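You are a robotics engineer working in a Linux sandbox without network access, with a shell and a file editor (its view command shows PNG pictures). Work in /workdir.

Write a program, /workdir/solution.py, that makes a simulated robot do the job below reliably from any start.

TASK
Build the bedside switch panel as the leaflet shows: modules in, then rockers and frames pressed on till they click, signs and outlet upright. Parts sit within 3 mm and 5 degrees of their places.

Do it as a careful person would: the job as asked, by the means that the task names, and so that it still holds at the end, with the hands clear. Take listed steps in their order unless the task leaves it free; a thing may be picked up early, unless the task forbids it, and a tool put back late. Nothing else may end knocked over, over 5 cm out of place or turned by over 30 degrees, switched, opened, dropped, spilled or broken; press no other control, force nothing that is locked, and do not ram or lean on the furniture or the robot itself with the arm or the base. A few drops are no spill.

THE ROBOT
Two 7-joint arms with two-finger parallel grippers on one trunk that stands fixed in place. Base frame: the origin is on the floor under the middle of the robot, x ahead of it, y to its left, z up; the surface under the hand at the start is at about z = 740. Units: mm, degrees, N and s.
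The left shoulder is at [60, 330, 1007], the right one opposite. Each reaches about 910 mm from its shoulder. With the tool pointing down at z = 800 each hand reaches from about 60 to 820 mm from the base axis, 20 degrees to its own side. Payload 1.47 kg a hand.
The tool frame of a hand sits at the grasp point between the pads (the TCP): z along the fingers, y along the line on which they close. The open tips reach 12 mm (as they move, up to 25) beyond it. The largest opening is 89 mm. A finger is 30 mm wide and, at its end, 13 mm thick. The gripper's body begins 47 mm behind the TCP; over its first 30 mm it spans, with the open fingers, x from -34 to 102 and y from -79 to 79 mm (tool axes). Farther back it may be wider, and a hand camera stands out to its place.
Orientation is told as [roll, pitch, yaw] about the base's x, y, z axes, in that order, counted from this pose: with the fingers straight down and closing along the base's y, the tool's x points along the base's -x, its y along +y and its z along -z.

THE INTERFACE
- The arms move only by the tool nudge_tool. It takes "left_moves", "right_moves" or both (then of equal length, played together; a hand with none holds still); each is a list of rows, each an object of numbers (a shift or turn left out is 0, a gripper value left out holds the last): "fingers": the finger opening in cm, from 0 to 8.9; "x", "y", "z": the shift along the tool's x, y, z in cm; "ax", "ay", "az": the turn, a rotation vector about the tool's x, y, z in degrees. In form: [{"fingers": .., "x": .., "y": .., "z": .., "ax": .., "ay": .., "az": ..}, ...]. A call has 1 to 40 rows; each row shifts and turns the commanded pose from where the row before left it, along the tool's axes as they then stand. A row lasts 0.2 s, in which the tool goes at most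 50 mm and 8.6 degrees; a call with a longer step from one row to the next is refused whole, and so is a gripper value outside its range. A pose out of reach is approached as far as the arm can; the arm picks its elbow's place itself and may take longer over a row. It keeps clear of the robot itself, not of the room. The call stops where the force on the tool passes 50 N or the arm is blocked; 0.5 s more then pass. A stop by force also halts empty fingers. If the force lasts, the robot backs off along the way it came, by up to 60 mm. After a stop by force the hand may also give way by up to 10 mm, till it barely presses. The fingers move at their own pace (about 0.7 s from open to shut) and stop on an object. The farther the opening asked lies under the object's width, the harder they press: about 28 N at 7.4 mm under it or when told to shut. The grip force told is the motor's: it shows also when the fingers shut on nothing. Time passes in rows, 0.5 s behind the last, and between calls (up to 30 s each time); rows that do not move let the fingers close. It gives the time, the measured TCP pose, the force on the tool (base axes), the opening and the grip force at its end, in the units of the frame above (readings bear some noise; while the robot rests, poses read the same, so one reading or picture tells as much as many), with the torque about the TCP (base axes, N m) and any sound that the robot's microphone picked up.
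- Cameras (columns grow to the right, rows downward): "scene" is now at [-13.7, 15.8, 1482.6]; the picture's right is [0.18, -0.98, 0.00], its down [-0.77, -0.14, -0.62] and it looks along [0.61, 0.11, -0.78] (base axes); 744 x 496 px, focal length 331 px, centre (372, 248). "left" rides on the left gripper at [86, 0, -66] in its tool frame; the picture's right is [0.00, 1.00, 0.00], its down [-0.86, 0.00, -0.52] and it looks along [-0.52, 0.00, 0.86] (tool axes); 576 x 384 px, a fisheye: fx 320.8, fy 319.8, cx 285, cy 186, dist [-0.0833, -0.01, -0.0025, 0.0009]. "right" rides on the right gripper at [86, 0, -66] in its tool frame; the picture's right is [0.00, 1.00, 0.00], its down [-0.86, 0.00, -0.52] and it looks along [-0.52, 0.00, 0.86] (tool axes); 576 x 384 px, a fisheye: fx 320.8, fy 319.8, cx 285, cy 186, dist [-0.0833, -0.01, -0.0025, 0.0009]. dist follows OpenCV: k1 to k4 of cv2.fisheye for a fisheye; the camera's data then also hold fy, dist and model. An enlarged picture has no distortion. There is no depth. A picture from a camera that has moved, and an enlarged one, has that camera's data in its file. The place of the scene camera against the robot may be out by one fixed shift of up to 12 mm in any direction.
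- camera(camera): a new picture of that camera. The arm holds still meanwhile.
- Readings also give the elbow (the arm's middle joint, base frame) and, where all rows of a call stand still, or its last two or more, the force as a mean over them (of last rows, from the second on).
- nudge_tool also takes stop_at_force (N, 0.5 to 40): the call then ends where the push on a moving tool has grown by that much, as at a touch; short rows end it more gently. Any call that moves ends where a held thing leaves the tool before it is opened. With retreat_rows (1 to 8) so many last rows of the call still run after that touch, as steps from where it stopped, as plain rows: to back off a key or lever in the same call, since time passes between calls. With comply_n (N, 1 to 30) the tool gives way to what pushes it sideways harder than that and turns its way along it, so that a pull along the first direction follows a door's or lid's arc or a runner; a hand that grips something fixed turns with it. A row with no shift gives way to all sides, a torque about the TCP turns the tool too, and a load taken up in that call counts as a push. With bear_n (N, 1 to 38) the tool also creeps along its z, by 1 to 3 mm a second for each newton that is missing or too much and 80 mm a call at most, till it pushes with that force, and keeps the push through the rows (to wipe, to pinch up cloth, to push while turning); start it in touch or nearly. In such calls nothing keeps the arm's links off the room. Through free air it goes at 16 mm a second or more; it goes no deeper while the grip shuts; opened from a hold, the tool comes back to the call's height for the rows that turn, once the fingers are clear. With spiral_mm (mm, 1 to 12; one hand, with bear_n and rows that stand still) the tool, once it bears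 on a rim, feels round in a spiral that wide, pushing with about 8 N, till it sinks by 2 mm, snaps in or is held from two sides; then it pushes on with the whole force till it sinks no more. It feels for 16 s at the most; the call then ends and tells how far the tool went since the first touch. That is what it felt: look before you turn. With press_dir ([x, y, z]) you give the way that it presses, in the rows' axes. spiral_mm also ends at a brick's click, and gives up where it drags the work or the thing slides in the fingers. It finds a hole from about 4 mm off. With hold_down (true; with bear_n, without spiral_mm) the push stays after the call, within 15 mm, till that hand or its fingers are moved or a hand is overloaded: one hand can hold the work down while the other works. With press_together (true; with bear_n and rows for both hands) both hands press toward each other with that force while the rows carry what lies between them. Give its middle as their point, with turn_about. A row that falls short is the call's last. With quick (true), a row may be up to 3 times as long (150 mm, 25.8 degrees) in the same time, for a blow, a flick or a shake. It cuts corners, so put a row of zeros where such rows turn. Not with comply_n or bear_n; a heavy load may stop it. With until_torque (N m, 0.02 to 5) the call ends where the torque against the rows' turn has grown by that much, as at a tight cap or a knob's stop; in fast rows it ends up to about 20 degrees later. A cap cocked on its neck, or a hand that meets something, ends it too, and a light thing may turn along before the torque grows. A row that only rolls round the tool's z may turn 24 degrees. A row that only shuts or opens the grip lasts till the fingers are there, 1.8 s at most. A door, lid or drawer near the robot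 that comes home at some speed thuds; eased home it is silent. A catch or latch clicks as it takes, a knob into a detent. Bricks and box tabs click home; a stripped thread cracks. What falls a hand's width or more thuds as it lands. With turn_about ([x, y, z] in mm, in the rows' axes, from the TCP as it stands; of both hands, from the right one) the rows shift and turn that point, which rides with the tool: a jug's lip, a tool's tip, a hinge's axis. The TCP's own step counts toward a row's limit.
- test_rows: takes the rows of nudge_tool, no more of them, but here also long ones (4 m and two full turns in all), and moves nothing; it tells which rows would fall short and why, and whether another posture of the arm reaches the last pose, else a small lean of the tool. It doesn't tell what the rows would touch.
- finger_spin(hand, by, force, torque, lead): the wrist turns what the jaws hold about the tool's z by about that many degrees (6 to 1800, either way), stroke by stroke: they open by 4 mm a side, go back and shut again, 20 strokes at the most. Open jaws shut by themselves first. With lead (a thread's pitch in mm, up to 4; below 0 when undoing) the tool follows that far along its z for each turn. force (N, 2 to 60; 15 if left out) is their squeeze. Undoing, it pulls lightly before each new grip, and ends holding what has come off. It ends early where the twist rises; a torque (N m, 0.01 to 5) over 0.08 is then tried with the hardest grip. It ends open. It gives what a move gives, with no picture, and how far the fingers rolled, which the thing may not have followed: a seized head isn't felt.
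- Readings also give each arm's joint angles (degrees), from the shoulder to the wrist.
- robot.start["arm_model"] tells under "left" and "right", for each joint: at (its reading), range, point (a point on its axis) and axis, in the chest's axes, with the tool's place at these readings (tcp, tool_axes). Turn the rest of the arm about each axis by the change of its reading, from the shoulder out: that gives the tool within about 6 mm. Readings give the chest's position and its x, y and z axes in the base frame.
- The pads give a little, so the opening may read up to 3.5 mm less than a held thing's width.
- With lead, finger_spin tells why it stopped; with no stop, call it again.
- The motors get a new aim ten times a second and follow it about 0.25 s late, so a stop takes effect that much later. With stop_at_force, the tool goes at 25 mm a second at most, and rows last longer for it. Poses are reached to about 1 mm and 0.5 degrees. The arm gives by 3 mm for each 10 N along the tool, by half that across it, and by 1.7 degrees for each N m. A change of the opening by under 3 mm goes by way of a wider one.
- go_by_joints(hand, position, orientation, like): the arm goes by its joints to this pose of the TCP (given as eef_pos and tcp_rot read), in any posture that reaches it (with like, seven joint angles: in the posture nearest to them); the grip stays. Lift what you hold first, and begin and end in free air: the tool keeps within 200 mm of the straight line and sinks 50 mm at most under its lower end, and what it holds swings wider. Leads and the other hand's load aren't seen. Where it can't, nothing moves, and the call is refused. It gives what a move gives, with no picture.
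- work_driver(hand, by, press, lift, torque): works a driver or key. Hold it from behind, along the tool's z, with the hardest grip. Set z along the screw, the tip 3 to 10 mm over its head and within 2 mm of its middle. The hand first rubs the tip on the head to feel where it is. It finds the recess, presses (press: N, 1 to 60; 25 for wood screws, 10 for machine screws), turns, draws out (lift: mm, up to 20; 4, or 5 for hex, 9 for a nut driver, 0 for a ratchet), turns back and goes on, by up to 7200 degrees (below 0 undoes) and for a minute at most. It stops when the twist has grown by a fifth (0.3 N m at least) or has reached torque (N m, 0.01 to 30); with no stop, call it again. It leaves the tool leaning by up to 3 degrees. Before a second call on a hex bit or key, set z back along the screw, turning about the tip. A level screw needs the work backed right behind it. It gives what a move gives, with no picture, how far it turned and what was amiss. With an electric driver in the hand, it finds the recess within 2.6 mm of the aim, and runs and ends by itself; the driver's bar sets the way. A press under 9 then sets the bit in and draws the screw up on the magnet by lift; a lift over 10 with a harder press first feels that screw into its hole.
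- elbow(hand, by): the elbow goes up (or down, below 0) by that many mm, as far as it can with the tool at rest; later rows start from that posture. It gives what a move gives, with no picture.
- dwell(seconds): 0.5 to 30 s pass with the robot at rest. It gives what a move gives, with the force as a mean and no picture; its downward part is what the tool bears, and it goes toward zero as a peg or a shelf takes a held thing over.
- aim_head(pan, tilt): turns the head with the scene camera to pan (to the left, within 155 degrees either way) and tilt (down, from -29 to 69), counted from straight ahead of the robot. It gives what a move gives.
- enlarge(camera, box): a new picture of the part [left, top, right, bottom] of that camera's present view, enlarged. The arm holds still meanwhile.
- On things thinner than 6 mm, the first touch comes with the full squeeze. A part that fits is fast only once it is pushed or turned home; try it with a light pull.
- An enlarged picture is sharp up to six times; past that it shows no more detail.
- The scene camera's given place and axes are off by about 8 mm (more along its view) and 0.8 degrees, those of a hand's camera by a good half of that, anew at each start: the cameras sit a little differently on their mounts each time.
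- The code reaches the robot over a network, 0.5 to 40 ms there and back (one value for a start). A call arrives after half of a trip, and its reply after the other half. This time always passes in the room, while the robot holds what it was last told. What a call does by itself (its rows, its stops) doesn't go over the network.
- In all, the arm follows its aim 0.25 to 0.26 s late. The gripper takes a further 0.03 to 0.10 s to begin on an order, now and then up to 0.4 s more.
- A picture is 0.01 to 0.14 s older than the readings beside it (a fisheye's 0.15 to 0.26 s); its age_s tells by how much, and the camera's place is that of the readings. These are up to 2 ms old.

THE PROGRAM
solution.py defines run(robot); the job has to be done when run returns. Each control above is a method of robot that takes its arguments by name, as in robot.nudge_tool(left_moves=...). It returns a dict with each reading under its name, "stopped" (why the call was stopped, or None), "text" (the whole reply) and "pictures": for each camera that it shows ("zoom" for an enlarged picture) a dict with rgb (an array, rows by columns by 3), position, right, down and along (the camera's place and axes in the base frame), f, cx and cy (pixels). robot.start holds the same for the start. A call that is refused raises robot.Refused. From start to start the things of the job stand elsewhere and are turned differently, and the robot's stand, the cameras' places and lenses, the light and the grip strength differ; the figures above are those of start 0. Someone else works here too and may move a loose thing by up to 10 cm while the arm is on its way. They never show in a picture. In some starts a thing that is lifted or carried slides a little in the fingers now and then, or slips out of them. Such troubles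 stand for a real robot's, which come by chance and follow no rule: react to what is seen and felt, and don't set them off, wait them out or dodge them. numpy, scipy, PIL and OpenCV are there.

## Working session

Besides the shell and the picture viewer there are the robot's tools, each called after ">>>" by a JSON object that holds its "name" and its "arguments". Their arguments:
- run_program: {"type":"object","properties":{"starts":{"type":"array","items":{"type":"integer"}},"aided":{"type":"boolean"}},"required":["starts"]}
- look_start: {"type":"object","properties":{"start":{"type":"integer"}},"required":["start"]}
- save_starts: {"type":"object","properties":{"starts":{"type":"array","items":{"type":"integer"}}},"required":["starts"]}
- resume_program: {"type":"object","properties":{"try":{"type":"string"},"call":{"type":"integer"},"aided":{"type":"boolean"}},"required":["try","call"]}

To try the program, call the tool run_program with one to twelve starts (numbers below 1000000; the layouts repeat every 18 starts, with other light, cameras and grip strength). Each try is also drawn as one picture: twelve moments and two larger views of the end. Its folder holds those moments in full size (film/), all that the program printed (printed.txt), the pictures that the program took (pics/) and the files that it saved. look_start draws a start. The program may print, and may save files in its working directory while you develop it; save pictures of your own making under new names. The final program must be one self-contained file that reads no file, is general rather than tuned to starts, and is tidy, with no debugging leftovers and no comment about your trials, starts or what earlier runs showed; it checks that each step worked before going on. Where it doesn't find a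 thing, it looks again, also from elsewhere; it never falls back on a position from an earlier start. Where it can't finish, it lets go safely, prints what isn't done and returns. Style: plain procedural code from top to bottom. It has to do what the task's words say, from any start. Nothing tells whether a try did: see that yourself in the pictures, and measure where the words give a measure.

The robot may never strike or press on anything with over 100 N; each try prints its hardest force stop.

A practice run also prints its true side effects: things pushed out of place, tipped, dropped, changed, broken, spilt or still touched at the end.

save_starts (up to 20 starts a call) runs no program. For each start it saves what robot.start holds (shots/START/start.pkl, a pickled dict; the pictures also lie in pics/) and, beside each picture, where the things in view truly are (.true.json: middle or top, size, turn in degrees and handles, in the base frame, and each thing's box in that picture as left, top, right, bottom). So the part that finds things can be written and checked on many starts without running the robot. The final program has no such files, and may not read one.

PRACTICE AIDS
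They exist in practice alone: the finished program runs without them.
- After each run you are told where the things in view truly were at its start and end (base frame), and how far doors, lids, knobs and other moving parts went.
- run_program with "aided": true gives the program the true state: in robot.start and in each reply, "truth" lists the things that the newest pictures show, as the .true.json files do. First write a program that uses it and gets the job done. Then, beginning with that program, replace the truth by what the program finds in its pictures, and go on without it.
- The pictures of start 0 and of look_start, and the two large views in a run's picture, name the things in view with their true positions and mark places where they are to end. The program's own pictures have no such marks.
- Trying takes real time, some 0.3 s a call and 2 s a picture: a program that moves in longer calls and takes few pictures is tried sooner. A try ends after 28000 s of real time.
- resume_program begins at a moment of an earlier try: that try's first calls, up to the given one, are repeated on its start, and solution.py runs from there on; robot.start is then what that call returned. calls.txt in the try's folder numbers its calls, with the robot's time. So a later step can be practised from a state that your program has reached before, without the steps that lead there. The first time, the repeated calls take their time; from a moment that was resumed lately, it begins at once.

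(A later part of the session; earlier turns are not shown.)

View /workdir/pics/all0.png

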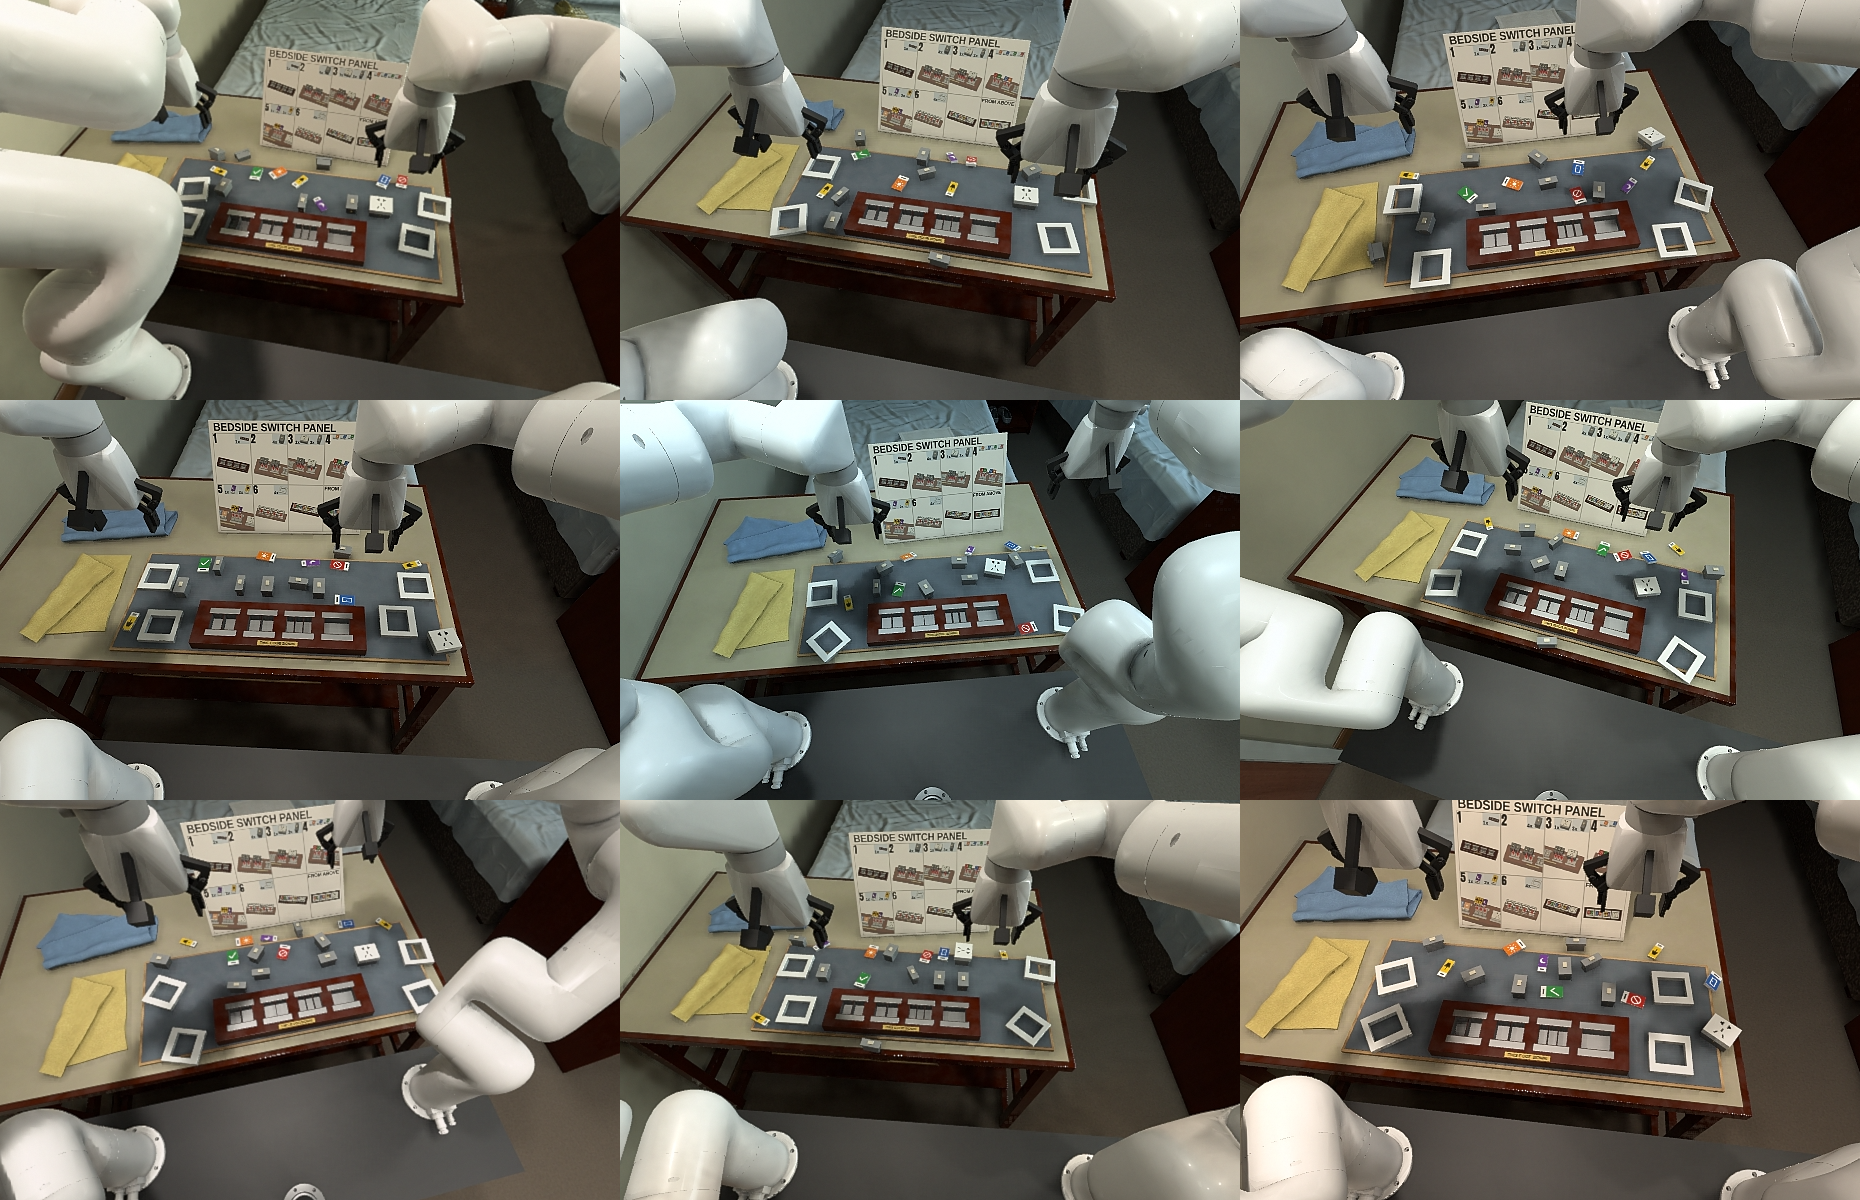

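View /workdir/pics/all1.png

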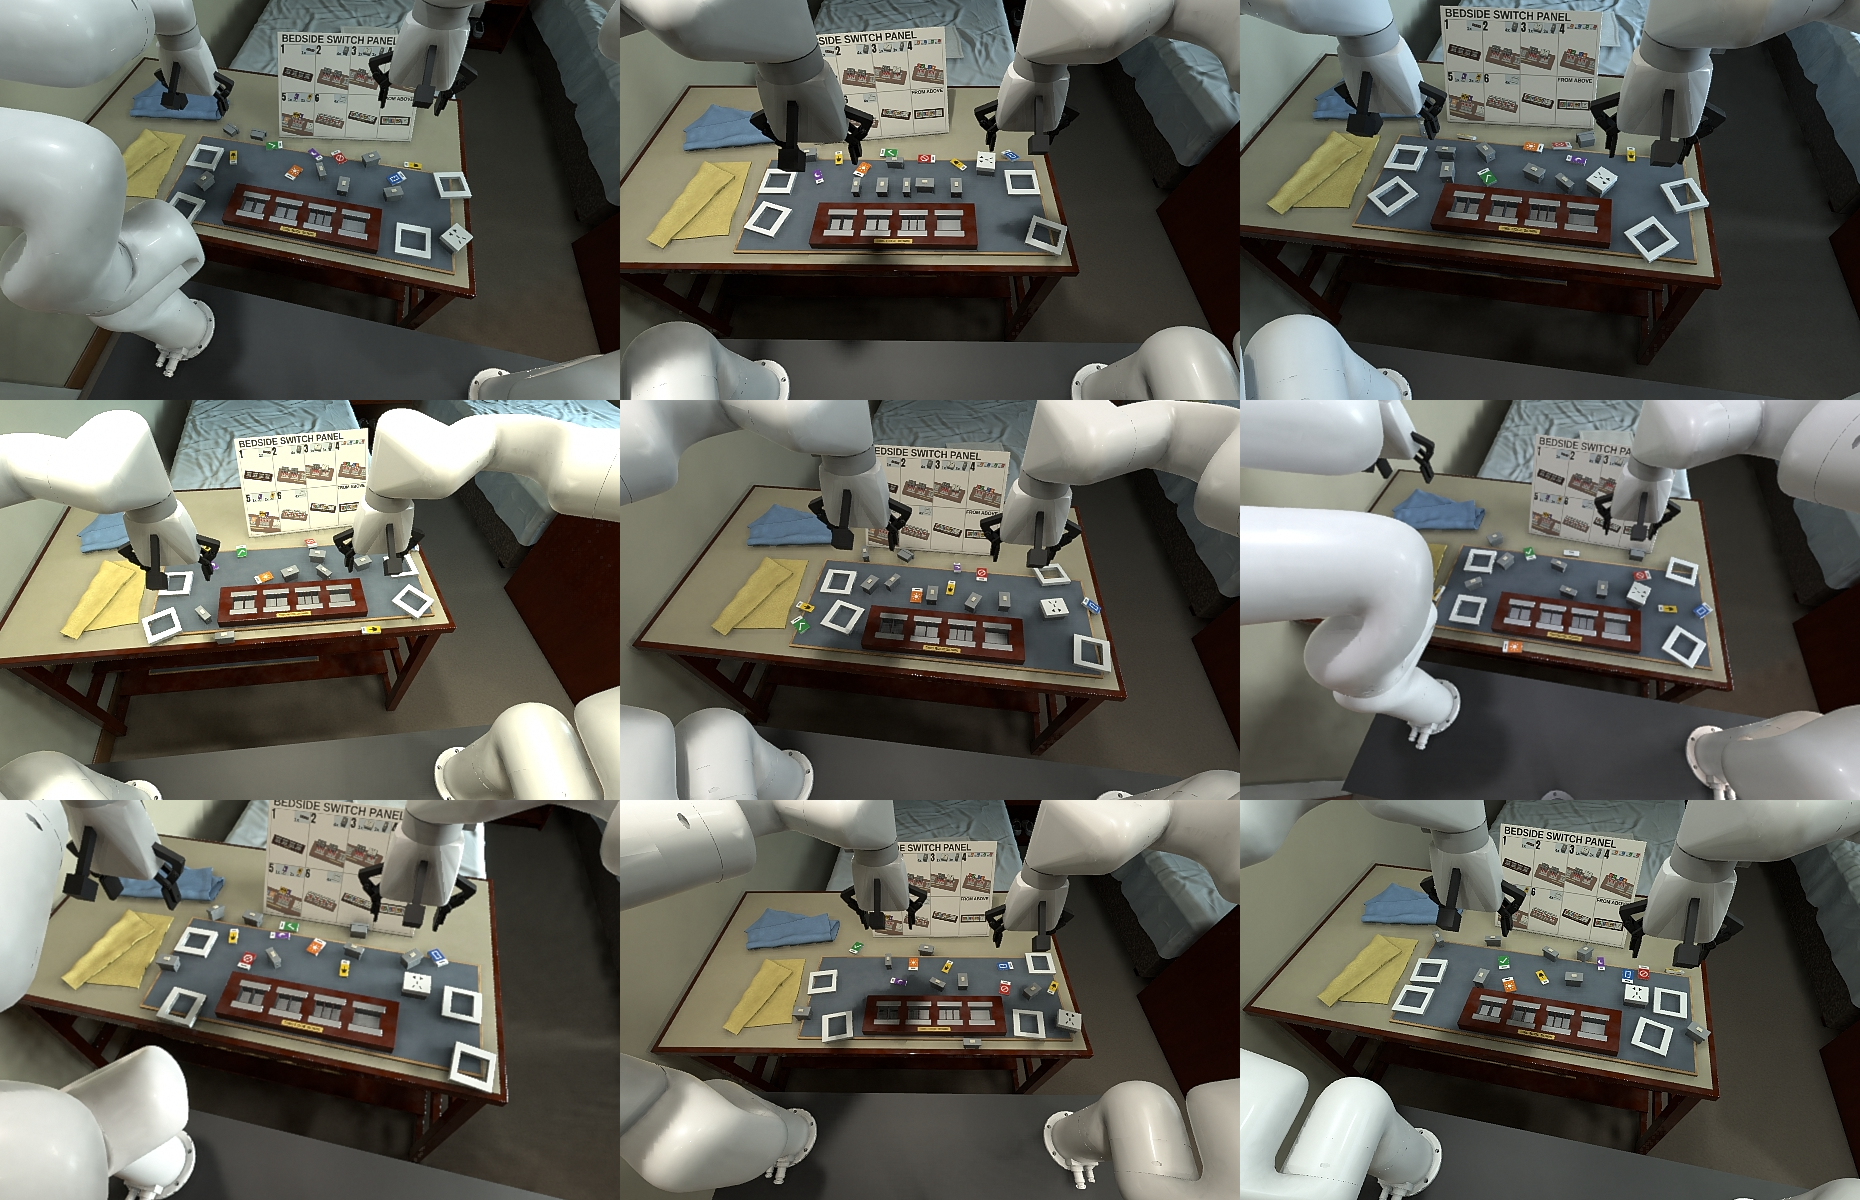

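```bash
cd /workdir; mkdir -p dev; python3 - <<'EOF'
import json,glob
for s in range(18):
    T={}
    for c in ['scene','left','right']:
        for t in json.load(open(f'/workdir/shots/{s}/pics/000_{c}.true.json'))['things']:
            T[(t['name'],tuple(t['centre']))]=t
    print(s,'; '.join(f"{''.join(w[0] for w in t['name'].split())} {[int(x) for x in t['centre']]} y{int(t['yaw'])} t{t['tilt']}" for k,t in sorted(T.items()) if t['tilt']>0 or t['foot_top_z'][0]!=750))
EOF
cat > dev/base.py <<'EOF'
import numpy as np, pickle
from scipy.spatial.transform import Rotation as Rot
R0=np.diag([-1.,1,-1])
def rpy2R(a): return Rot.from_euler('xyz',a,degrees=True).as_matrix()@R0
def Rd(yaw,pitch=0,roll=0): return rpy2R([roll,pitch,yaw])
class B:
    def __init__(s,robot):
        s.r=robot; s.last=dict(robot.start); s.log=[]
    def upd(s,r):
        s.last.update({k:v for k,v in r.items() if k!='pictures'}); return r
    def pose(s,h): return np.array(s.last[h+'_eef_pos']), rpy2R(s.last[h+'_tcp_rot'])
    def rows(s,h,p,R,f=None,step=40,astep=8,start=None):
        p0,Ra=start or s.pose(h)
        p=np.array(p,float)
        rv=Rot.from_matrix(Ra.T@R).as_rotvec(degrees=True)
        n=max(1,int(np.ceil(max(np.linalg.norm(p-p0)/step,np.linalg.norm(rv)/astep))))
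        out=[];Rc=Ra
        for i in range(n):
            d=Rc.T@(p-p0)/n/10
            row=dict(x=d[0],y=d[1],z=d[2],ax=rv[0]/n,ay=rv[1]/n,az=rv[2]/n)
            if f is not None: row['fingers']=f/10
            out.append({k:float(v) for k,v in row.items()})
            Rc=Rc@Rot.from_rotvec(rv/n,degrees=True).as_matrix()
        return out
    def go(s,h,p,R,f=None,step=40,astep=8,say=True,**kw):
        rows=s.rows(h,p,R,f,step,astep)
        while rows:
            r=s.upd(s.r.nudge_tool(**{h+'_moves':rows[:40]},**kw)); rows=rows[40:]
            if r['stopped']: break
        if say: s.say(h,r,p)
        return r
    def say(s,h,r,p=None):
        ex=[l for l in r['text'].split('\n') if not l.startswith(('left_','right_','chest','time_s','head pan'))]
        print(r['time_s'],h,None if p is None else np.round(p,1),r[h+'_eef_pos'],r[h+'_tcp_rot'],'F',r[h+'_contact_force'],'T',r[h+'_torque'],'op',r[h+'_opening'],r[h+'_finger_force'],r['stopped'],ex)
    def grip(s,h,f,n=5):
        r=s.upd(s.r.nudge_tool(**{h+'_moves':[dict(fingers=f/10)]*n})); s.say(h,r); return r
    def cam(s,c): return s.r.camera(camera=c)
    def zoom(s,c,box): return s.r.enlarge(camera=c,box=[int(b) for b in box])
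EOF
cat > solution.py <<'EOF'
import sys,os
sys.path.insert(0,'/workdir/dev')
from base import *
def run(robot):
    print(os.getcwd())
    b=B(robot)
    r=b.go('right',[450,-350,1000],Rd(0))
    print(r['text'], r.keys(), r['pictures'].keys())
    b.go('left',[450,450,1000],Rd(0))
    b.cam('scene')
    b.zoom('scene',[315,90,485,210])
    b.zoom('scene',[390,150,470,205])
    # panel
    b.go('right',[470,-20,850],Rd(0))
    r=b.zoom('right',[140,0,430,290]); print(r.get('truth'))
    b.go('right',[470,100,850],Rd(0))
    b.zoom('right',[140,0,430,290])
    b.go('right',[600,-15,850],Rd(0))
    b.zoom('right',[200,20,370,190])
    b.go('right',[590,-93,850],Rd(0))
    b.zoom('right',[170,20,400,250])
    b.go('right',[680,84,850],Rd(0))
    b.zoom('right',[200,100,370,270])
    b.go('right',[470,-220,850],Rd(0))
    r=b.zoom('right',[140,0,430,290]); print(r.get('truth'))
    b.go('left',[690,346,850],Rd(0))
    b.zoom('left',[200,100,370,270])
    b.go('left',[680,423,850],Rd(0))
    b.zoom('left',[200,100,370,270])
    b.go('left',[445,557,850],Rd(0))
    b.zoom('left',[200,100,370,270])
    b.go('left',[445,557,850],Rd(-90))
    b.zoom('left',[200,100,370,270])
    b.go('left',[445,557,850],Rd(90))
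    b.zoom('left',[200,100,370,270])
    b.cam('left')
EOF
```

```text
0 nsm [445, 557, 752] y100 t75; nsm [706, 346, 749] y37 t87; wsm [685, 423, 763] y149 t19; wsm [706, 84, 755] y-178 t87
1 nr [732, 67, 751] y115 t15; nsm [388, 50, 757] y-8 t0; wr [725, 8, 752] y-90 t20; wr [805, -189, 744] y154 t0; wsm [763, 354, 757] y-74 t0
2 nsm [344, 357, 753] y-76 t74; om [590, -385, 764] y23 t11; wsm [591, 131, 757] y173 t0
3 wsm [689, -60, 757] y169 t0
4 nr [579, -419, 749] y180 t33; nr [582, -186, 751] y-117 t15; nsm [587, 252, 762] y55 t18; wr [572, 19, 753] y33 t22; wr [589, -333, 750] y-54 t12
5 nr [638, -177, 744] y142 t0; nsm [237, 111, 757] y16 t0; wr [577, -97, 752] y124 t17; wr [605, 144, 744] y-6 t0
6 nr [586, -32, 744] y-16 t0; nr [619, 206, 744] y-31 t0; nsm [589, -123, 762] y94 t17; wr [591, 42, 744] y-178 t0; wr [594, -277, 744] y175 t0
7 nr [674, -191, 753] y92 t21; nsm [335, 160, 757] y172 t0
8 nr [604, -180, 744] y60 t0; nsm [594, 17, 757] y5 t0; wr [521, -306, 752] y59 t20
9 nr [635, -139, 744] y-177 t0; nsm [658, 351, 749] y176 t87; nsm [660, 444, 749] y-27 t87
10 wr [682, -231, 751] y119 t14; wr [697, 130, 744] y176 t0
11 nr [731, 342, 749] y-7 t38; nsm [738, 466, 762] y115 t17; wr [727, 78, 752] y18 t22; wr [735, -186, 750] y-85 t14; wsm [758, 14, 755] y-159 t87
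12 nr [430, -214, 744] y179 t0; nsm [435, 171, 757] y-178 t0; om [783, -294, 765] y-3 t16; wr [734, -411, 751] y-15 t15; wr [776, -85, 752] y-79 t18
13 nr [674, 20, 753] y94 t21; nsm [696, 308, 757] y110 t0; nsm [712, 184, 749] y-30 t87; wr [572, -356, 752] y150 t17
14 nr [368, 435, 752] y69 t28; nr [591, 59, 744] y-179 t180; wr [239, 175, 744] y-174 t0; wsm [602, 321, 757] y38 t0; wsm [613, -152, 755] y-4 t87
15 nsm [688, 464, 762] y66 t17; wr [695, 256, 744] y-176 t0; wsm [692, 358, 757] y-11 t0; wsm [715, 67, 755] y3 t87
16 nsm [295, -114, 757] y178 t0; wr [661, 266, 744] y-115 t0; wsm [639, 18, 757] y-13 t0
17 nr [680, -204, 749] y0 t32; nsm [691, 346, 757] y-169 t0; wsm [688, 61, 762] y65 t16
```

>>> {"name": "run_program", "arguments": {"starts": [0], "aided": true}}

```text
start 0: the program ran to its end; ended at 28 s after 28 calls; force stops 0; side effects: none; picture: runs/004_start0/film.png
truly, at the start (base frame, mm): wide switch module middle [550.0, 354.0, 767.0], turned 79.0 degrees; wide switch module middle [548.0, -15.0, 767.0], turned -90.0 degrees; wide switch module middle [685.0, 423.0, 763.0], turned 149.0 degrees; wide switch module middle [706.0, 84.0, 755.0], turned -178.0 degrees; narrow switch module middle [706.0, 346.0, 749.0], turned 37.0 degrees; narrow switch module middle [530.0, 120.0, 767.0], turned -90.0 degrees; narrow switch module middle [445.0, 557.0, 752.0], turned 100.0 degrees; outlet module middle [548.0, -93.0, 768.0], turned -90.0 degrees; wide rocker middle [668.0, -156.0, 754.0], turned -98.0 degrees; wide rocker middle [628.0, 280.0, 754.0], turned -90.0 degrees; wide rocker middle [660.0, -102.0, 754.0], turned -109.0 degrees; wide rocker middle [642.0, 216.0, 754.0], turned -135.0 degrees; narrow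 rocker middle [620.0, 397.0, 754.0], turned 164.0 degrees; narrow rocker middle [618.0, 144.0, 754.0], turned -124.0 degrees; narrow rocker middle [543.0, 72.0, 754.0], turned 127.0 degrees; cover frame middle [425.0, 425.0, 756.0], turned -90.0 degrees
truly, at the end (base frame, mm): wide switch module middle [550.0, 354.0, 767.0], turned 79.0 degrees; wide switch module middle [548.0, -15.0, 767.0], turned -90.0 degrees; wide switch module middle [685.0, 423.0, 763.0], turned 149.0 degrees; wide switch module middle [706.0, 84.0, 755.0], turned -178.0 degrees; narrow switch module middle [706.0, 346.0, 749.0], turned 37.0 degrees; narrow switch module middle [530.0, 120.0, 767.0], turned -90.0 degrees; narrow switch module middle [445.0, 557.0, 752.0], turned 100.0 degrees; outlet module middle [548.0, -93.0, 768.0], turned -90.0 degrees; wide rocker middle [668.0, -156.0, 754.0], turned -98.0 degrees; wide rocker middle [628.0, 280.0, 754.0], turned -90.0 degrees; wide rocker middle [660.0, -102.0, 754.0], turned -109.0 degrees; wide rocker middle [642.0, 216.0, 754.0], turned -135.0 degrees; narrow rocker middle [620.0, 397.0, 754.0], turned 164.0 degrees; narrow rocker middle [618.0, 144.0, 754.0], turned -124.0 degrees; narrow rocker middle [543.0, 72.0, 754.0], turned 127.0 degrees; cover frame middle [425.0, 425.0, 756.0], turned -90.0 degrees
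row switch module', 'centre': [445.0, 557.0, 752.0], 'size': [19.0, 49.0, 34.0], 'yaw': 100.0, 'tilt': 75, 'foot_top_z': [739.0, 766.0]}, {'name': 'outlet module', 'centre': [548.0, -93.0, 768.0], 'size': [60.0, 50.0, 36.0], 'yaw': -90.0, 'tilt': 0, 'foot_top_z': [750.0, 786.0]}, {'name': 'wide rocker', 'centre': [668.0, -156.0, 754.0], 'size': [30.0, 50.0, 8.0], 'yaw': -98.0, 'tilt': 0, 'foot_top_z': [750.0, 758.0]}, {'name': 'wide rocker', 'centre': [628.0, 280.0, 754.0], 'size': [30.0, 50.0, 8.0], 'yaw': -90.0, 'tilt': 0, 'foot_top_z': [750.0, 758.0]}, {'name': 'wide rocker', 'centre': [660.0, -102.0, 754.0], 'size': [30.0, 50.0, 8.0], 'yaw': -109.0, 'tilt': 0, 'foot_top_z': [750.0, 758.0]}, {'name': 'wide rocker', 'centre': [642.0, 216.0, 754.0], 'size': [30.0, 50.0, 8.0], 'yaw': -135.0, 'tilt': 0, 'foot_top_z': [750.0, 758.0]}, {'name': 'narrow rocker', 'centre': [620.0, 397.0, 754.0], 'size': [20.0, 50.0, 8.0], 'yaw': 164.0, 'tilt': 0, 'foot_top_z': [750.0, 758.0]}, {'name': 'narrow rocker', 'centre': [618.0, 144.0, 754.0], 'size': [20.0, 50.0, 8.0], 'yaw': -124.0, 'tilt': 0, 'foot_top_z': [750.0, 758.0]}, {'name': 'narrow rocker', 'centre': [543.0, 72.0, 754.0], 'size': [20.0, 50.0, 8.0], 'yaw': 127.0, 'tilt': 0, 'foot_top_z': [750.0, 758.0]}, {'name': 'cover frame', 'centre': [425.0, 425.0, 756.0], 'size': [86.0, 86.0, 12.0], 'yaw': -90.0, 'tilt': 0, 'foot_top_z': [750.0, 762.0]}]
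16.7 left [690 346 850] [691.8, 348.4, 848.3] [0.0, 0.0, 0.0] F [-0.6, 1.0, 0.1] T [0.0, 0.0, 0.01] op 88.7 0.1 None ["left joints allow a turn about the tool's z of: [350.0, -20.0]"]
17.6 left [680 423 850] [681.9, 422.0, 853.1] [-0.2, 0.0, -0.1] F [0.4, -0.8, 0.0] T [0.08, -0.01, 0.0] op 88.7 0.1 None ["left joints allow a turn about the tool's z of: [340.0, -30.0]"]
19.6 left [445 557 850] [441.3, 556.9, 851.0] [-0.1, -0.1, -0.1] F [0.7, -0.1, -0.3] T [0.01, 0.0, 0.0] op 88.7 0.1 None ["left joints allow a turn about the tool's z of: [320.0, -70.0]"]
23.3 left [445 557 850] [446.9, 556.8, 848.8] [0.0, 0.2, -90.0] F [0.6, 0.2, 0.4] T [0.01, 0.03, -0.01] op 88.7 0.1 None ["left joints allow a turn about the tool's z of: [230.0, -160.0]"]
28.2 left [445 557 850] [445.8, 555.9, 850.1] [0.4, -0.5, 76.3] F [0.3, 0.2, -0.2] T [0.01, 0.0, -0.05] op 88.7 0.1 None ['left hand out of reach, approached as far as the arm can: row 22 (row 22: joint 7 at its end (1 is at the shoulder); short by 1.0 mm and 6.0 degrees)', "left joints allow a turn about the tool's z of: [360.0, 0.0]"]
```

```bash
cd /workdir; cut -c1-330 runs/004_start0/printed.txt; ls runs/004_start0/pics; cat > dev/mont.py <<'EOF'
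import sys
from PIL import Image, ImageDraw
def mont(files,out,cols=3,w=576):
    ims=[Image.open(f).convert('RGB') for f in files]
    ims=[im.resize((w,int(im.height*w/im.width))) for im in ims]
    h=max(im.height for im in ims)
    W=Image.new('RGB',(cols*w,h*((len(ims)+cols-1)//cols)))
    for i,im in enumerate(ims):
        ImageDraw.Draw(im).text((3,3),'/'.join(files[i].split('/')[-3:]),fill=(255,0,255))
        W.paste(im,((i%cols)*w,(i//cols)*h))
    W.save(out)
if __name__=='__main__':
    mont(sys.argv[4:],sys.argv[1],int(sys.argv[2]),int(sys.argv[3]))
EOF
python3 dev/mont.py pics/m.png 3 576 $(ls runs/004_start0/pics/*zoom.png | tail -n +3 | head -6);python3 dev/mont.py pics/m2.png 3 576 $(ls runs/004_start0/pics/*zoom.png | tail -n +9) runs/004_start0/pics/*28_left.png
```

```text
/workdir/runs/004_start0
2.0 right [ 450 -350 1000] [449.6, -348.1, 999.2] [0.1, 0.0, 0.1] F [-1.0, -0.8, -0.8] T [0.0, -0.01, -0.01] op 88.6 0.1 None ["right joints allow a turn about the tool's z of: [360.0, 0.0]"]
time_s: 2.0
left_eef_pos: [493.0, 363.7, 1052.0]
left_tcp_rot: [0.0, 0.0, 0.0]
left_contact_force: [-0.2, 0.1, -0.1]
left_torque: [0.02, 0.03, -0.01]
left_opening: 88.7
left_finger_force: 0.1
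left_joint angles: [-84.7, -28.1, 65.3, 111.2, 25.6, 82.2, 154.0]
left_elbow: [97.3, 206.2, 1278.0]
right_eef_pos: [449.6, -348.1, 999.2]
right_tcp_rot: [0.1, 0.0, 0.1]
right_contact_force: [-1.0, -0.8, -0.8]
right_torque: [0.0, -0.01, -0.01]
right_opening: 88.6
right_finger_force: 0.1
right_joint angles: [26.0, -18.4, -25.6, 128.3, -8.3, 68.6, -175.5]
right_elbow: [26.1, -369.1, 1299.1]
right joints allow a turn about the tool's z of: [360.0, 0.0]
chest position: [-0.1, -0.2, 1006.9]
chest axes: [[1.0, 0.0, 0.0], [0.0, 1.0, 0.0002], [0.0, -0.0002, 1.0]]
head pan, tilt: [10.1, 51.4] dict_keys(['stopped', 'text', 'time_s', 'left_eef_pos', 'left_tcp_rot', 'left_contact_force', 'left_torque', 'left_opening', 'left_finger_force', 'left_joint angles', 'left_elbow', 'right_eef_pos', 'right_tcp_rot', 'right_contact_force', 'right_torque', 'right_opening', 'right_finger_force', 'right_j
3.1 left [ 450  450 1000] [447.4, 448.8, 999.0] [-0.2, 0.0, -0.1] F [0.1, -0.1, 0.5] T [0.04, -0.04, 0.0] op 88.7 0.1 None ["left joints allow a turn about the tool's z of: [330.0, -60.0]"]
5.7 right [470 -20 850] [470.7, -23.5, 848.1] [-0.1, 0.0, 0.0] F [0.3, 0.4, 0.8] T [-0.01, 0.05, -0.03] op 88.6 0.0 None ["right joints allow a turn about the tool's z of: [360.0, -30.0]"]
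[{'name': 'wide switch module', 'centre': [550.0, 354.0, 767.0], 'size': [30.0, 49.0, 34.0], 'yaw': 79.0, 'tilt': 0, 'foot_top_z': [750.0, 784.0]}, {'name': 'wide switch module', 'centre': [548.0, -15.0, 767.0], 'size': [30.0, 49.0, 34.0], 'yaw': -90.0, 'tilt': 0, 'foot_top_z': [750.0, 784.0]}, {'name': 'wide switch module', 'ce
7.0 right [470 100 850] [469.8, 100.1, 850.8] [-0.2, 0.0, -0.1] F [-0.3, -0.9, -0.2] T [0.01, 0.02, 0.0] op 88.6 0.1 None ["right joints allow a turn about the tool's z of: [340.0, -70.0]"]
8.6 right [600 -15 850] [599.3, -11.0, 849.7] [0.1, 0.1, 0.1] F [0.2, 1.2, -0.1] T [-0.04, 0.0, -0.04] op 88.6 0.1 None ["right joints allow a turn about the tool's z of: [350.0, -30.0]"]
9.8 right [590 -93 850] [590.2, -97.1, 849.7] [0.1, 0.0, 0.1] F [-0.2, -0.6, -0.6] T [0.01, -0.05, 0.02] op 88.6 0.0 None ["right joints allow a turn about the tool's z of: [360.0, -20.0]"]
11.3 right [680  84 850] [665.9, 54.8, 853.4] [0.1, -0.1, 0.1] F [-0.2, 0.4, 0.4] T [0.01, 0.02, 0.01] op 88.6 0.0 None ['right hand out of reach, approached as far as the arm can: row 5 (row 5: the arm is stretched; short by 4.0 mm and 0.0 degrees)', "right joints allow a turn about the tool's z of: [330.0, -30.0]"]
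13.8 right [ 470 -220  850] [465.3, -223.1, 847.5] [0.3, -0.2, 0.1] F [0.3, 1.0, 0.2] T [0.01, 0.05, -0.04] op 88.6 0.0 None ["right joints allow a turn about the tool's z of: [340.0, -10.0]"]
[{'name': 'wide switch module', 'centre': [550.0, 354.0, 767.0], 'size': [30.0, 49.0, 34.0], 'yaw': 79.0, 'tilt': 0, 'foot_top_z': [750.0, 784.0]}, {'name': 'wide switch module', 'centre': [548.0, -15.0, 767.0], 'size': [30.0, 49.0, 34.0], 'yaw': -90.0, 'tilt': 0, 'foot_top_z': [750.0, 784.0]}, {'name': 'wide switch module', 'ce
16.7 left [690 346 850] [691.8, 348.4, 848.3] [0.0, 0.0, 0.0] F [-0.6, 1.0, 0.1] T [0.0, 0.0, 0.01] op 88.7 0.1 None ["left joints allow a turn about the tool's z of: [350.0, -20.0]"]
17.6 left [680 423 850] [681.9, 422.0, 853.1] [-0.2, 0.0, -0.1] F [0.4, -0.8, 0.0] T [0.08, -0.01, 0.0] op 88.7 0.1 None ["left joints allow a turn about the tool's z of: [340.0, -30.0]"]
19.6 left [445 557 850] [441.3, 556.9, 851.0] [-0.1, -0.1, -0.1] F [0.7, -0.1, -0.3] T [0.01, 0.0, 0.0] op 88.7 0.1 None ["left joints allow a turn about the tool's z of: [320.0, -70.0]"]
23.3 left [445 557 850] [446.9, 556.8, 848.8] [0.0, 0.2, -90.0] F [0.6, 0.2, 0.4] T [0.01, 0.03, -0.01] op 88.7 0.1 None ["left joints allow a turn about the tool's z of: [230.0, -160.0]"]
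28.2 left [445 557 850] [445.8, 555.9, 850.1] [0.4, -0.5, 76.3] F [0.3, 0.2, -0.2] T [0.01, 0.0, -0.05] op 88.7 0.1 None ['left hand out of reach, approached as far as the arm can: row 22 (row 22: joint 7 at its end (1 is at the shoulder); short by 1.0 mm and 6.0 degrees)', "left joints allow a turn about the tool's z of: [360.0
000_left.json
000_left.png
000_right.json
000_right.png
000_scene.json
000_scene.png
003_scene.json
003_scene.png
004_zoom.json
004_zoom.png
005_zoom.json
005_zoom.png
007_zoom.json
007_zoom.png
009_zoom.json
009_zoom.png
012_zoom.json
012_zoom.png
014_zoom.json
014_zoom.png
016_zoom.json
016_zoom.png
019_zoom.json
019_zoom.png
021_zoom.json
021_zoom.png
023_zoom.json
023_zoom.png
026_zoom.json
026_zoom.png
028_zoom.json
028_zoom.png
031_zoom.json
031_zoom.png
032_left.json
032_left.pngTraceback (most recent call last):
  File "/workdir/dev/mont.py", line 13, in <module>
    mont(sys.argv[4:],sys.argv[1],int(sys.argv[2]),int(sys.argv[3]))
    ~~~~^^^^^^^^^^^^^^^^^^^^^^^^^^^^^^^^^^^^^^^^^^^^^^^^^^^^^^^^^^^^
  File "/workdir/dev/mont.py", line 4, in mont
    ims=[Image.open(f).convert('RGB') for f in files]
         ~~~~~~~~~~^^^
    fp = builtins.open(filename, "rb")
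FileNotFoundError: [Errno 2] No such file or directory: 'runs/004_start0/pics/*28_left.png'
```

View /workdir/pics/m.png

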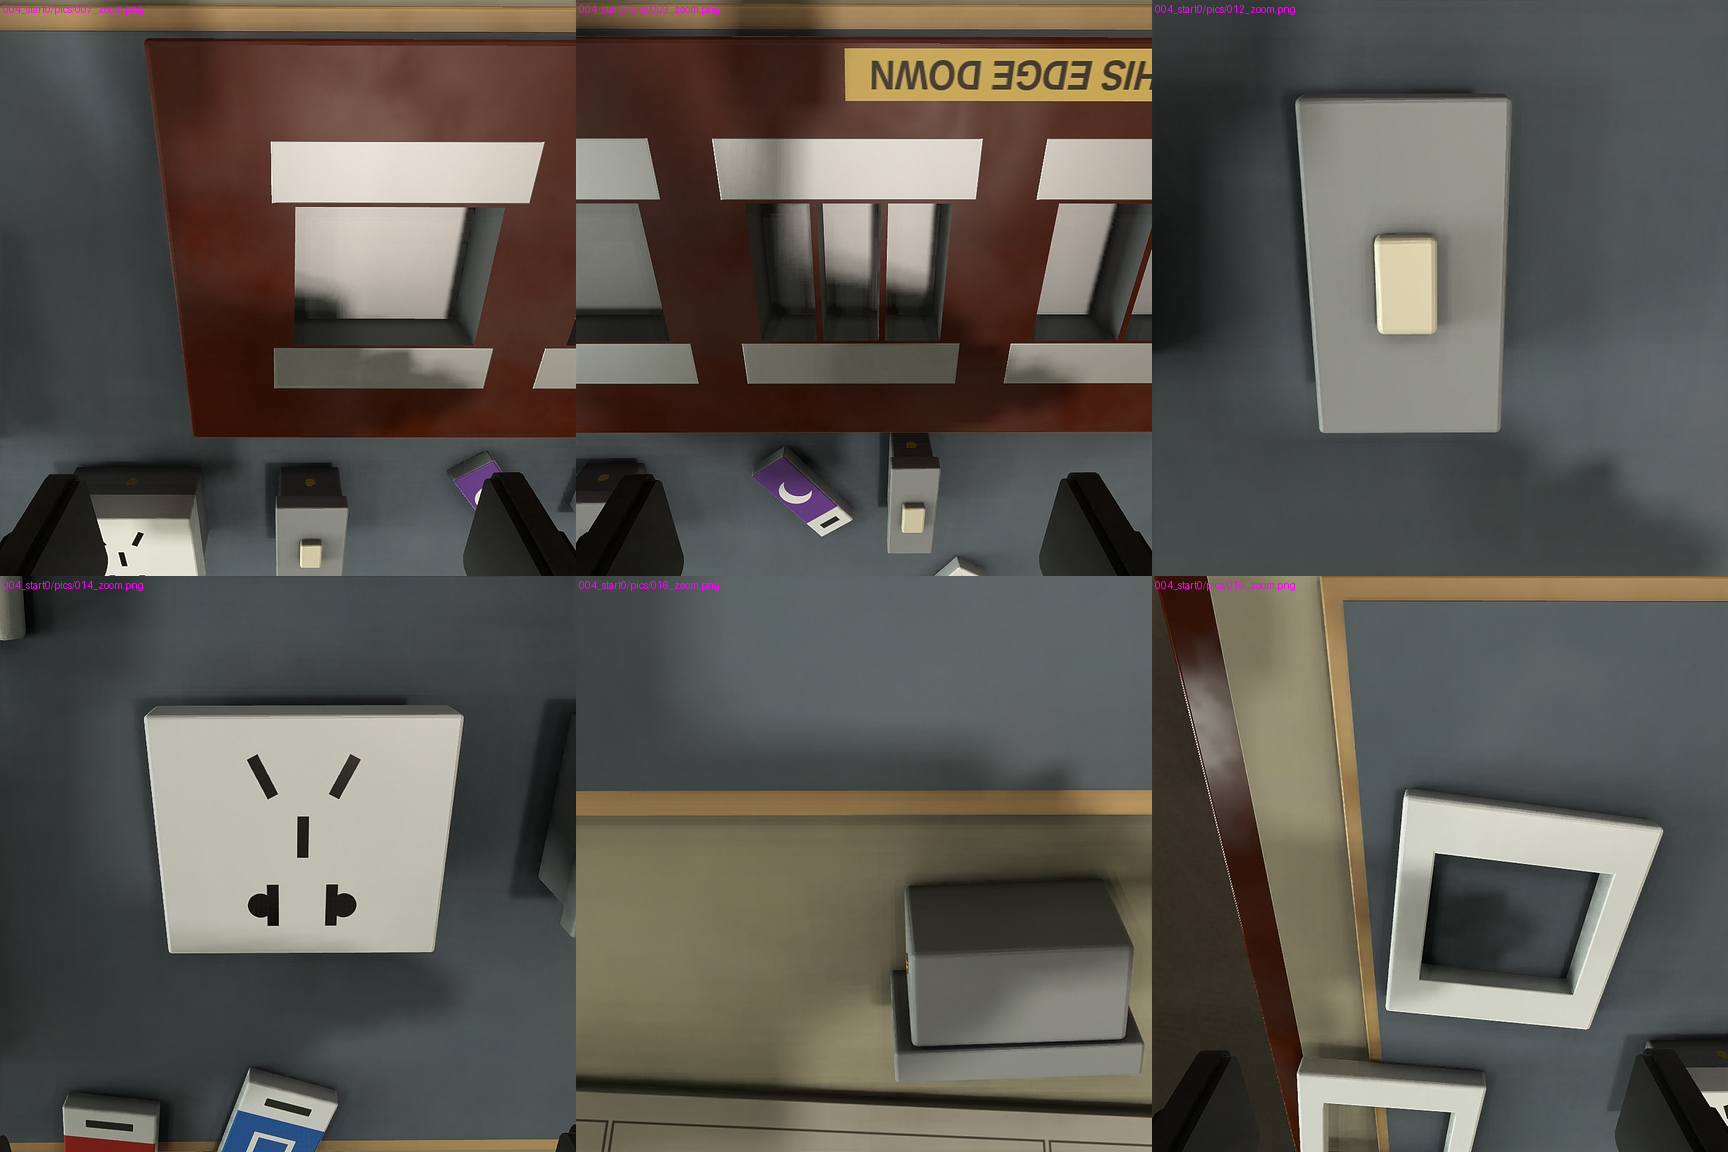

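```bash
cd /workdir; python3 dev/mont.py pics/m2.png 3 576 $(ls runs/004_start0/pics/*zoom.png | tail -n +9) runs/004_start0/pics/032_left.png; python3 dev/mont.py pics/m.png 2 900 runs/004_start0/pics/00[45]_zoom.png
```

```text
(no output)
```

View /workdir/pics/m2.png

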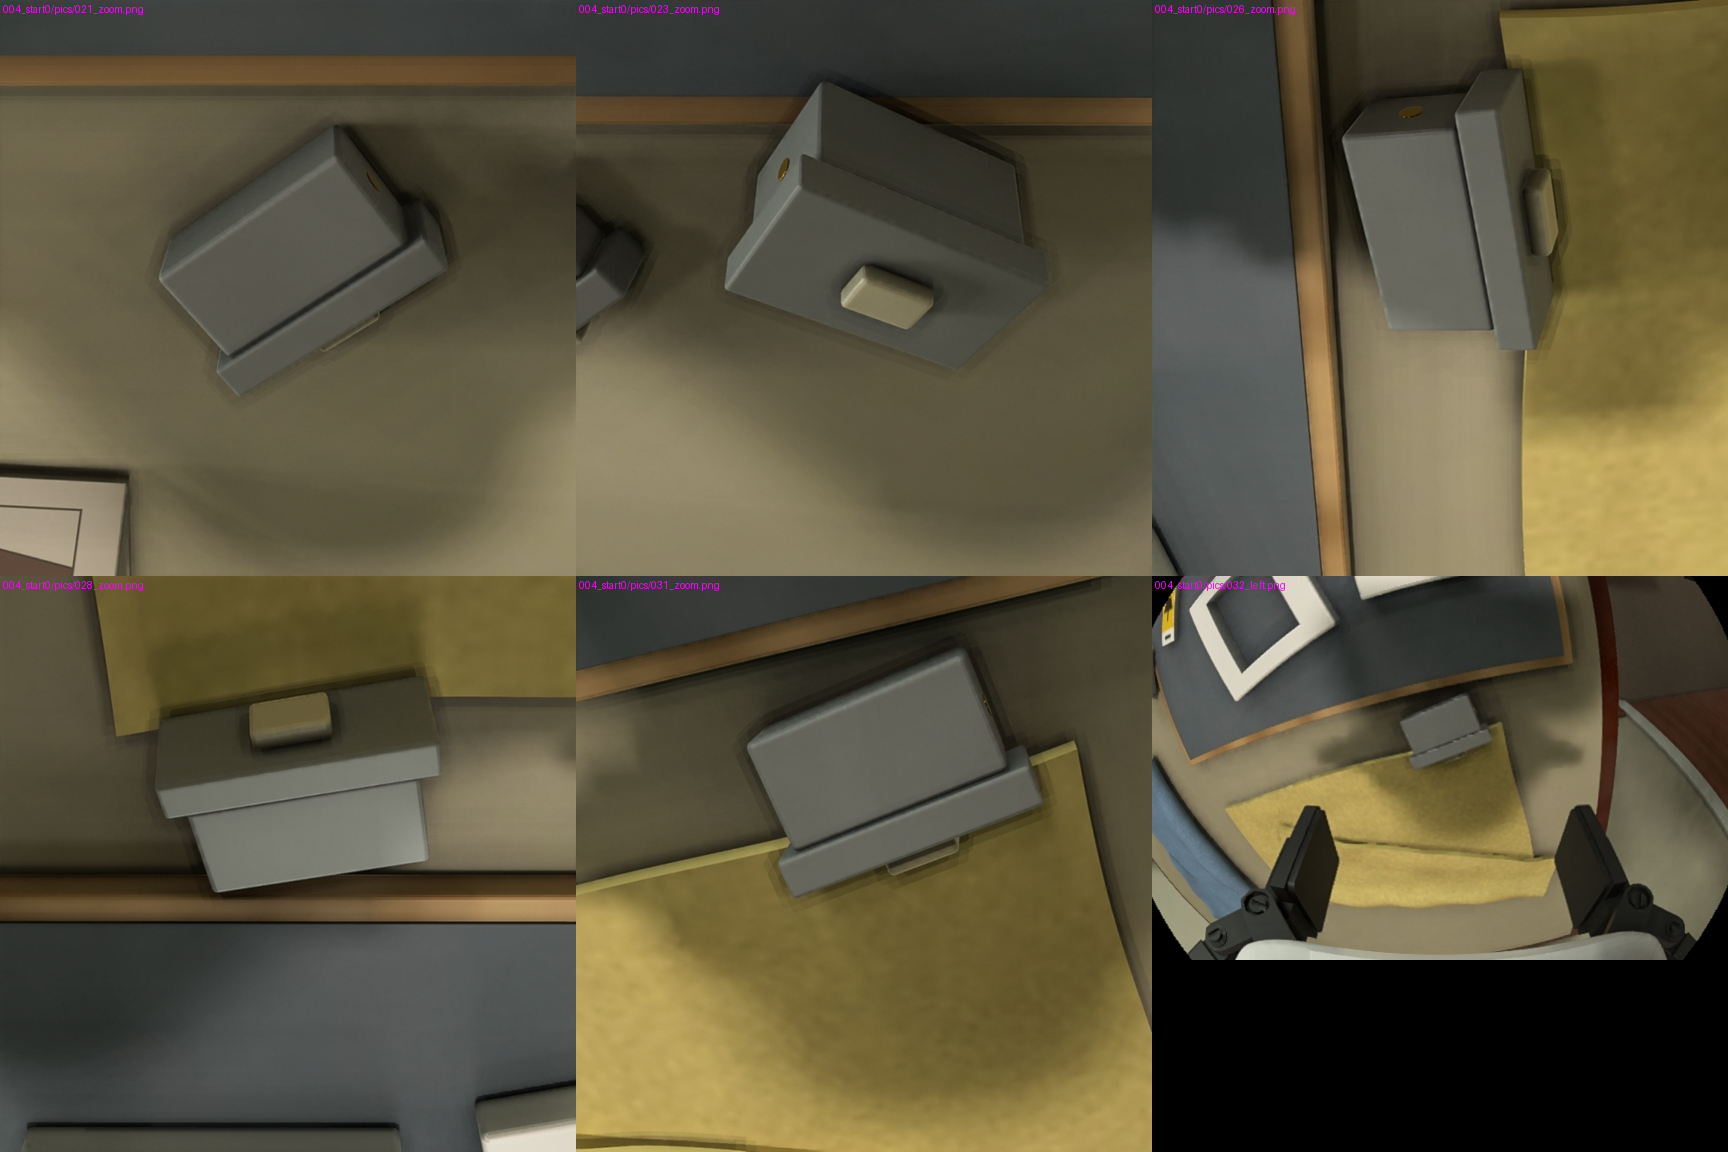

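View /workdir/pics/m.png

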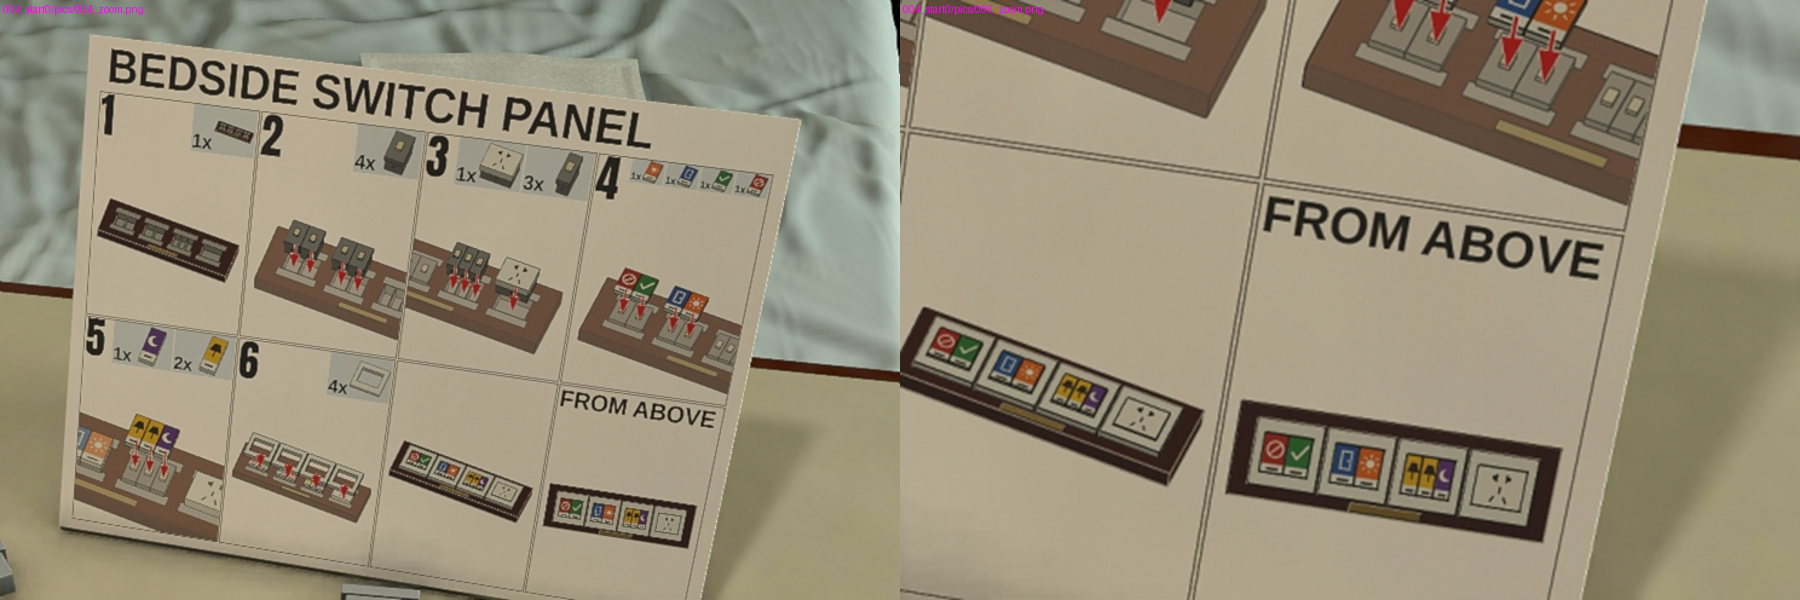

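>>> {"name": "save_starts", "arguments": {"starts": [18,32,1000,54321]}}

```text
shots/18: start.pkl, pics/000_scene.true.json, pics/000_right.true.json, pics/000_left.true.json
shots/32: start.pkl, pics/000_scene.true.json, pics/000_right.true.json, pics/000_left.true.json
shots/1000: start.pkl, pics/000_scene.true.json, pics/000_right.true.json, pics/000_left.true.json
shots/54321: start.pkl, pics/000_scene.true.json, pics/000_right.true.json, pics/000_left.true.json
```

```bash
cd /workdir; python3 - <<'EOF'
import json,pickle,cv2,numpy as np
for s in [0,18,14,32,10,1000,15,54321]:
    T={}
    for c in ['scene','left','right']:
        for t in json.load(open(f'/workdir/shots/{s}/pics/000_{c}.true.json'))['things']:
            T[(t['name'],tuple(t['centre']))]=t
    d=pickle.load(open(f'shots/{s}/start.pkl','rb'))
    print(s,d['left_eef_pos'],d['pictures']['left']['f'],d['pictures']['scene']['f'],'; '.join(f"{''.join(w[0] for w in t['name'].split())} {[int(x) for x in t['centre']]} y{int(t['yaw'])} t{t['tilt']}" for k,t in sorted(T.items())[:5]))
W=np.zeros((4*330,6*310,3),np.uint8)
for i,s in enumerate(list(range(18))+[18,32,1000,54321]):
    d=pickle.load(open(f'shots/{s}/start.pkl','rb'))
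    im=d['pictures']['scene']['rgb'][50:215,330:485]
    W[(i//6)*330:(i//6+1)*330,(i%6)*310:(i%6+1)*310]=cv2.resize(im,None,fx=2,fy=2,interpolation=cv2.INTER_CUBIC)
cv2.imwrite('pics/m.png',W[...,::-1])
EOF
```

```text
0 [493.0, 363.5, 1052.0] 320.8 330.9 cf [425, 425, 756] y-90 t0; nr [543, 72, 754] y127 t0; nr [618, 144, 754] y-124 t0; nr [620, 397, 754] y164 t0; nsm [445, 557, 752] y100 t75
18 [421.6, 327.7, 1058.0] 320.8 300.1 cf [425, 425, 756] y-90 t0; nr [543, 72, 754] y127 t0; nr [618, 144, 754] y-124 t0; nr [620, 397, 754] y164 t0; nsm [445, 557, 752] y100 t75
14 [465.9, 420.4, 1088.9] 320.8 279.1 cf [325, 325, 756] y-90 t0; nr [368, 435, 752] y69 t28; nr [420, -240, 754] y-176 t0; nr [591, 59, 744] y-179 t180; nsm [408, 332, 767] y-147 t0
32 [465.0, 406.5, 1072.7] 320.8 371.6 cf [325, 325, 756] y-90 t0; nr [368, 435, 752] y69 t28; nr [420, -240, 754] y-176 t0; nr [591, 59, 744] y-179 t180; nsm [408, 332, 767] y-147 t0
10 [354.4, 166.5, 1098.1] 320.8 339.2 cf [451, 416, 756] y162 t0; nr [594, 319, 754] y-65 t0; nr [642, -76, 754] y-44 t0; nr [666, 273, 754] y100 t0; nsm [548, 67, 767] y-90 t0
1000 [465.6, 249.0, 1032.8] 320.8 372.9 cf [451, 416, 756] y162 t0; nr [594, 319, 754] y-65 t0; nr [642, -76, 754] y-44 t0; nr [666, 273, 754] y100 t0; nsm [548, 67, 767] y-90 t0
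15 [364.0, 376.3, 1104.0] 320.8 372.4 cf [378, 426, 756] y176 t0; nr [575, 81, 754] y94 t0; nr [618, 388, 754] y104 t0; nr [647, 268, 754] y-169 t0; nsm [559, 259, 767] y-47 t0
54321 [450.4, 411.3, 1017.1] 320.8 314.9 cf [378, 426, 756] y176 t0; nr [575, 81, 754] y94 t0; nr [618, 388, 754] y104 t0; nr [647, 268, 754] y-169 t0; nsm [559, 259, 767] y-47 t0
```

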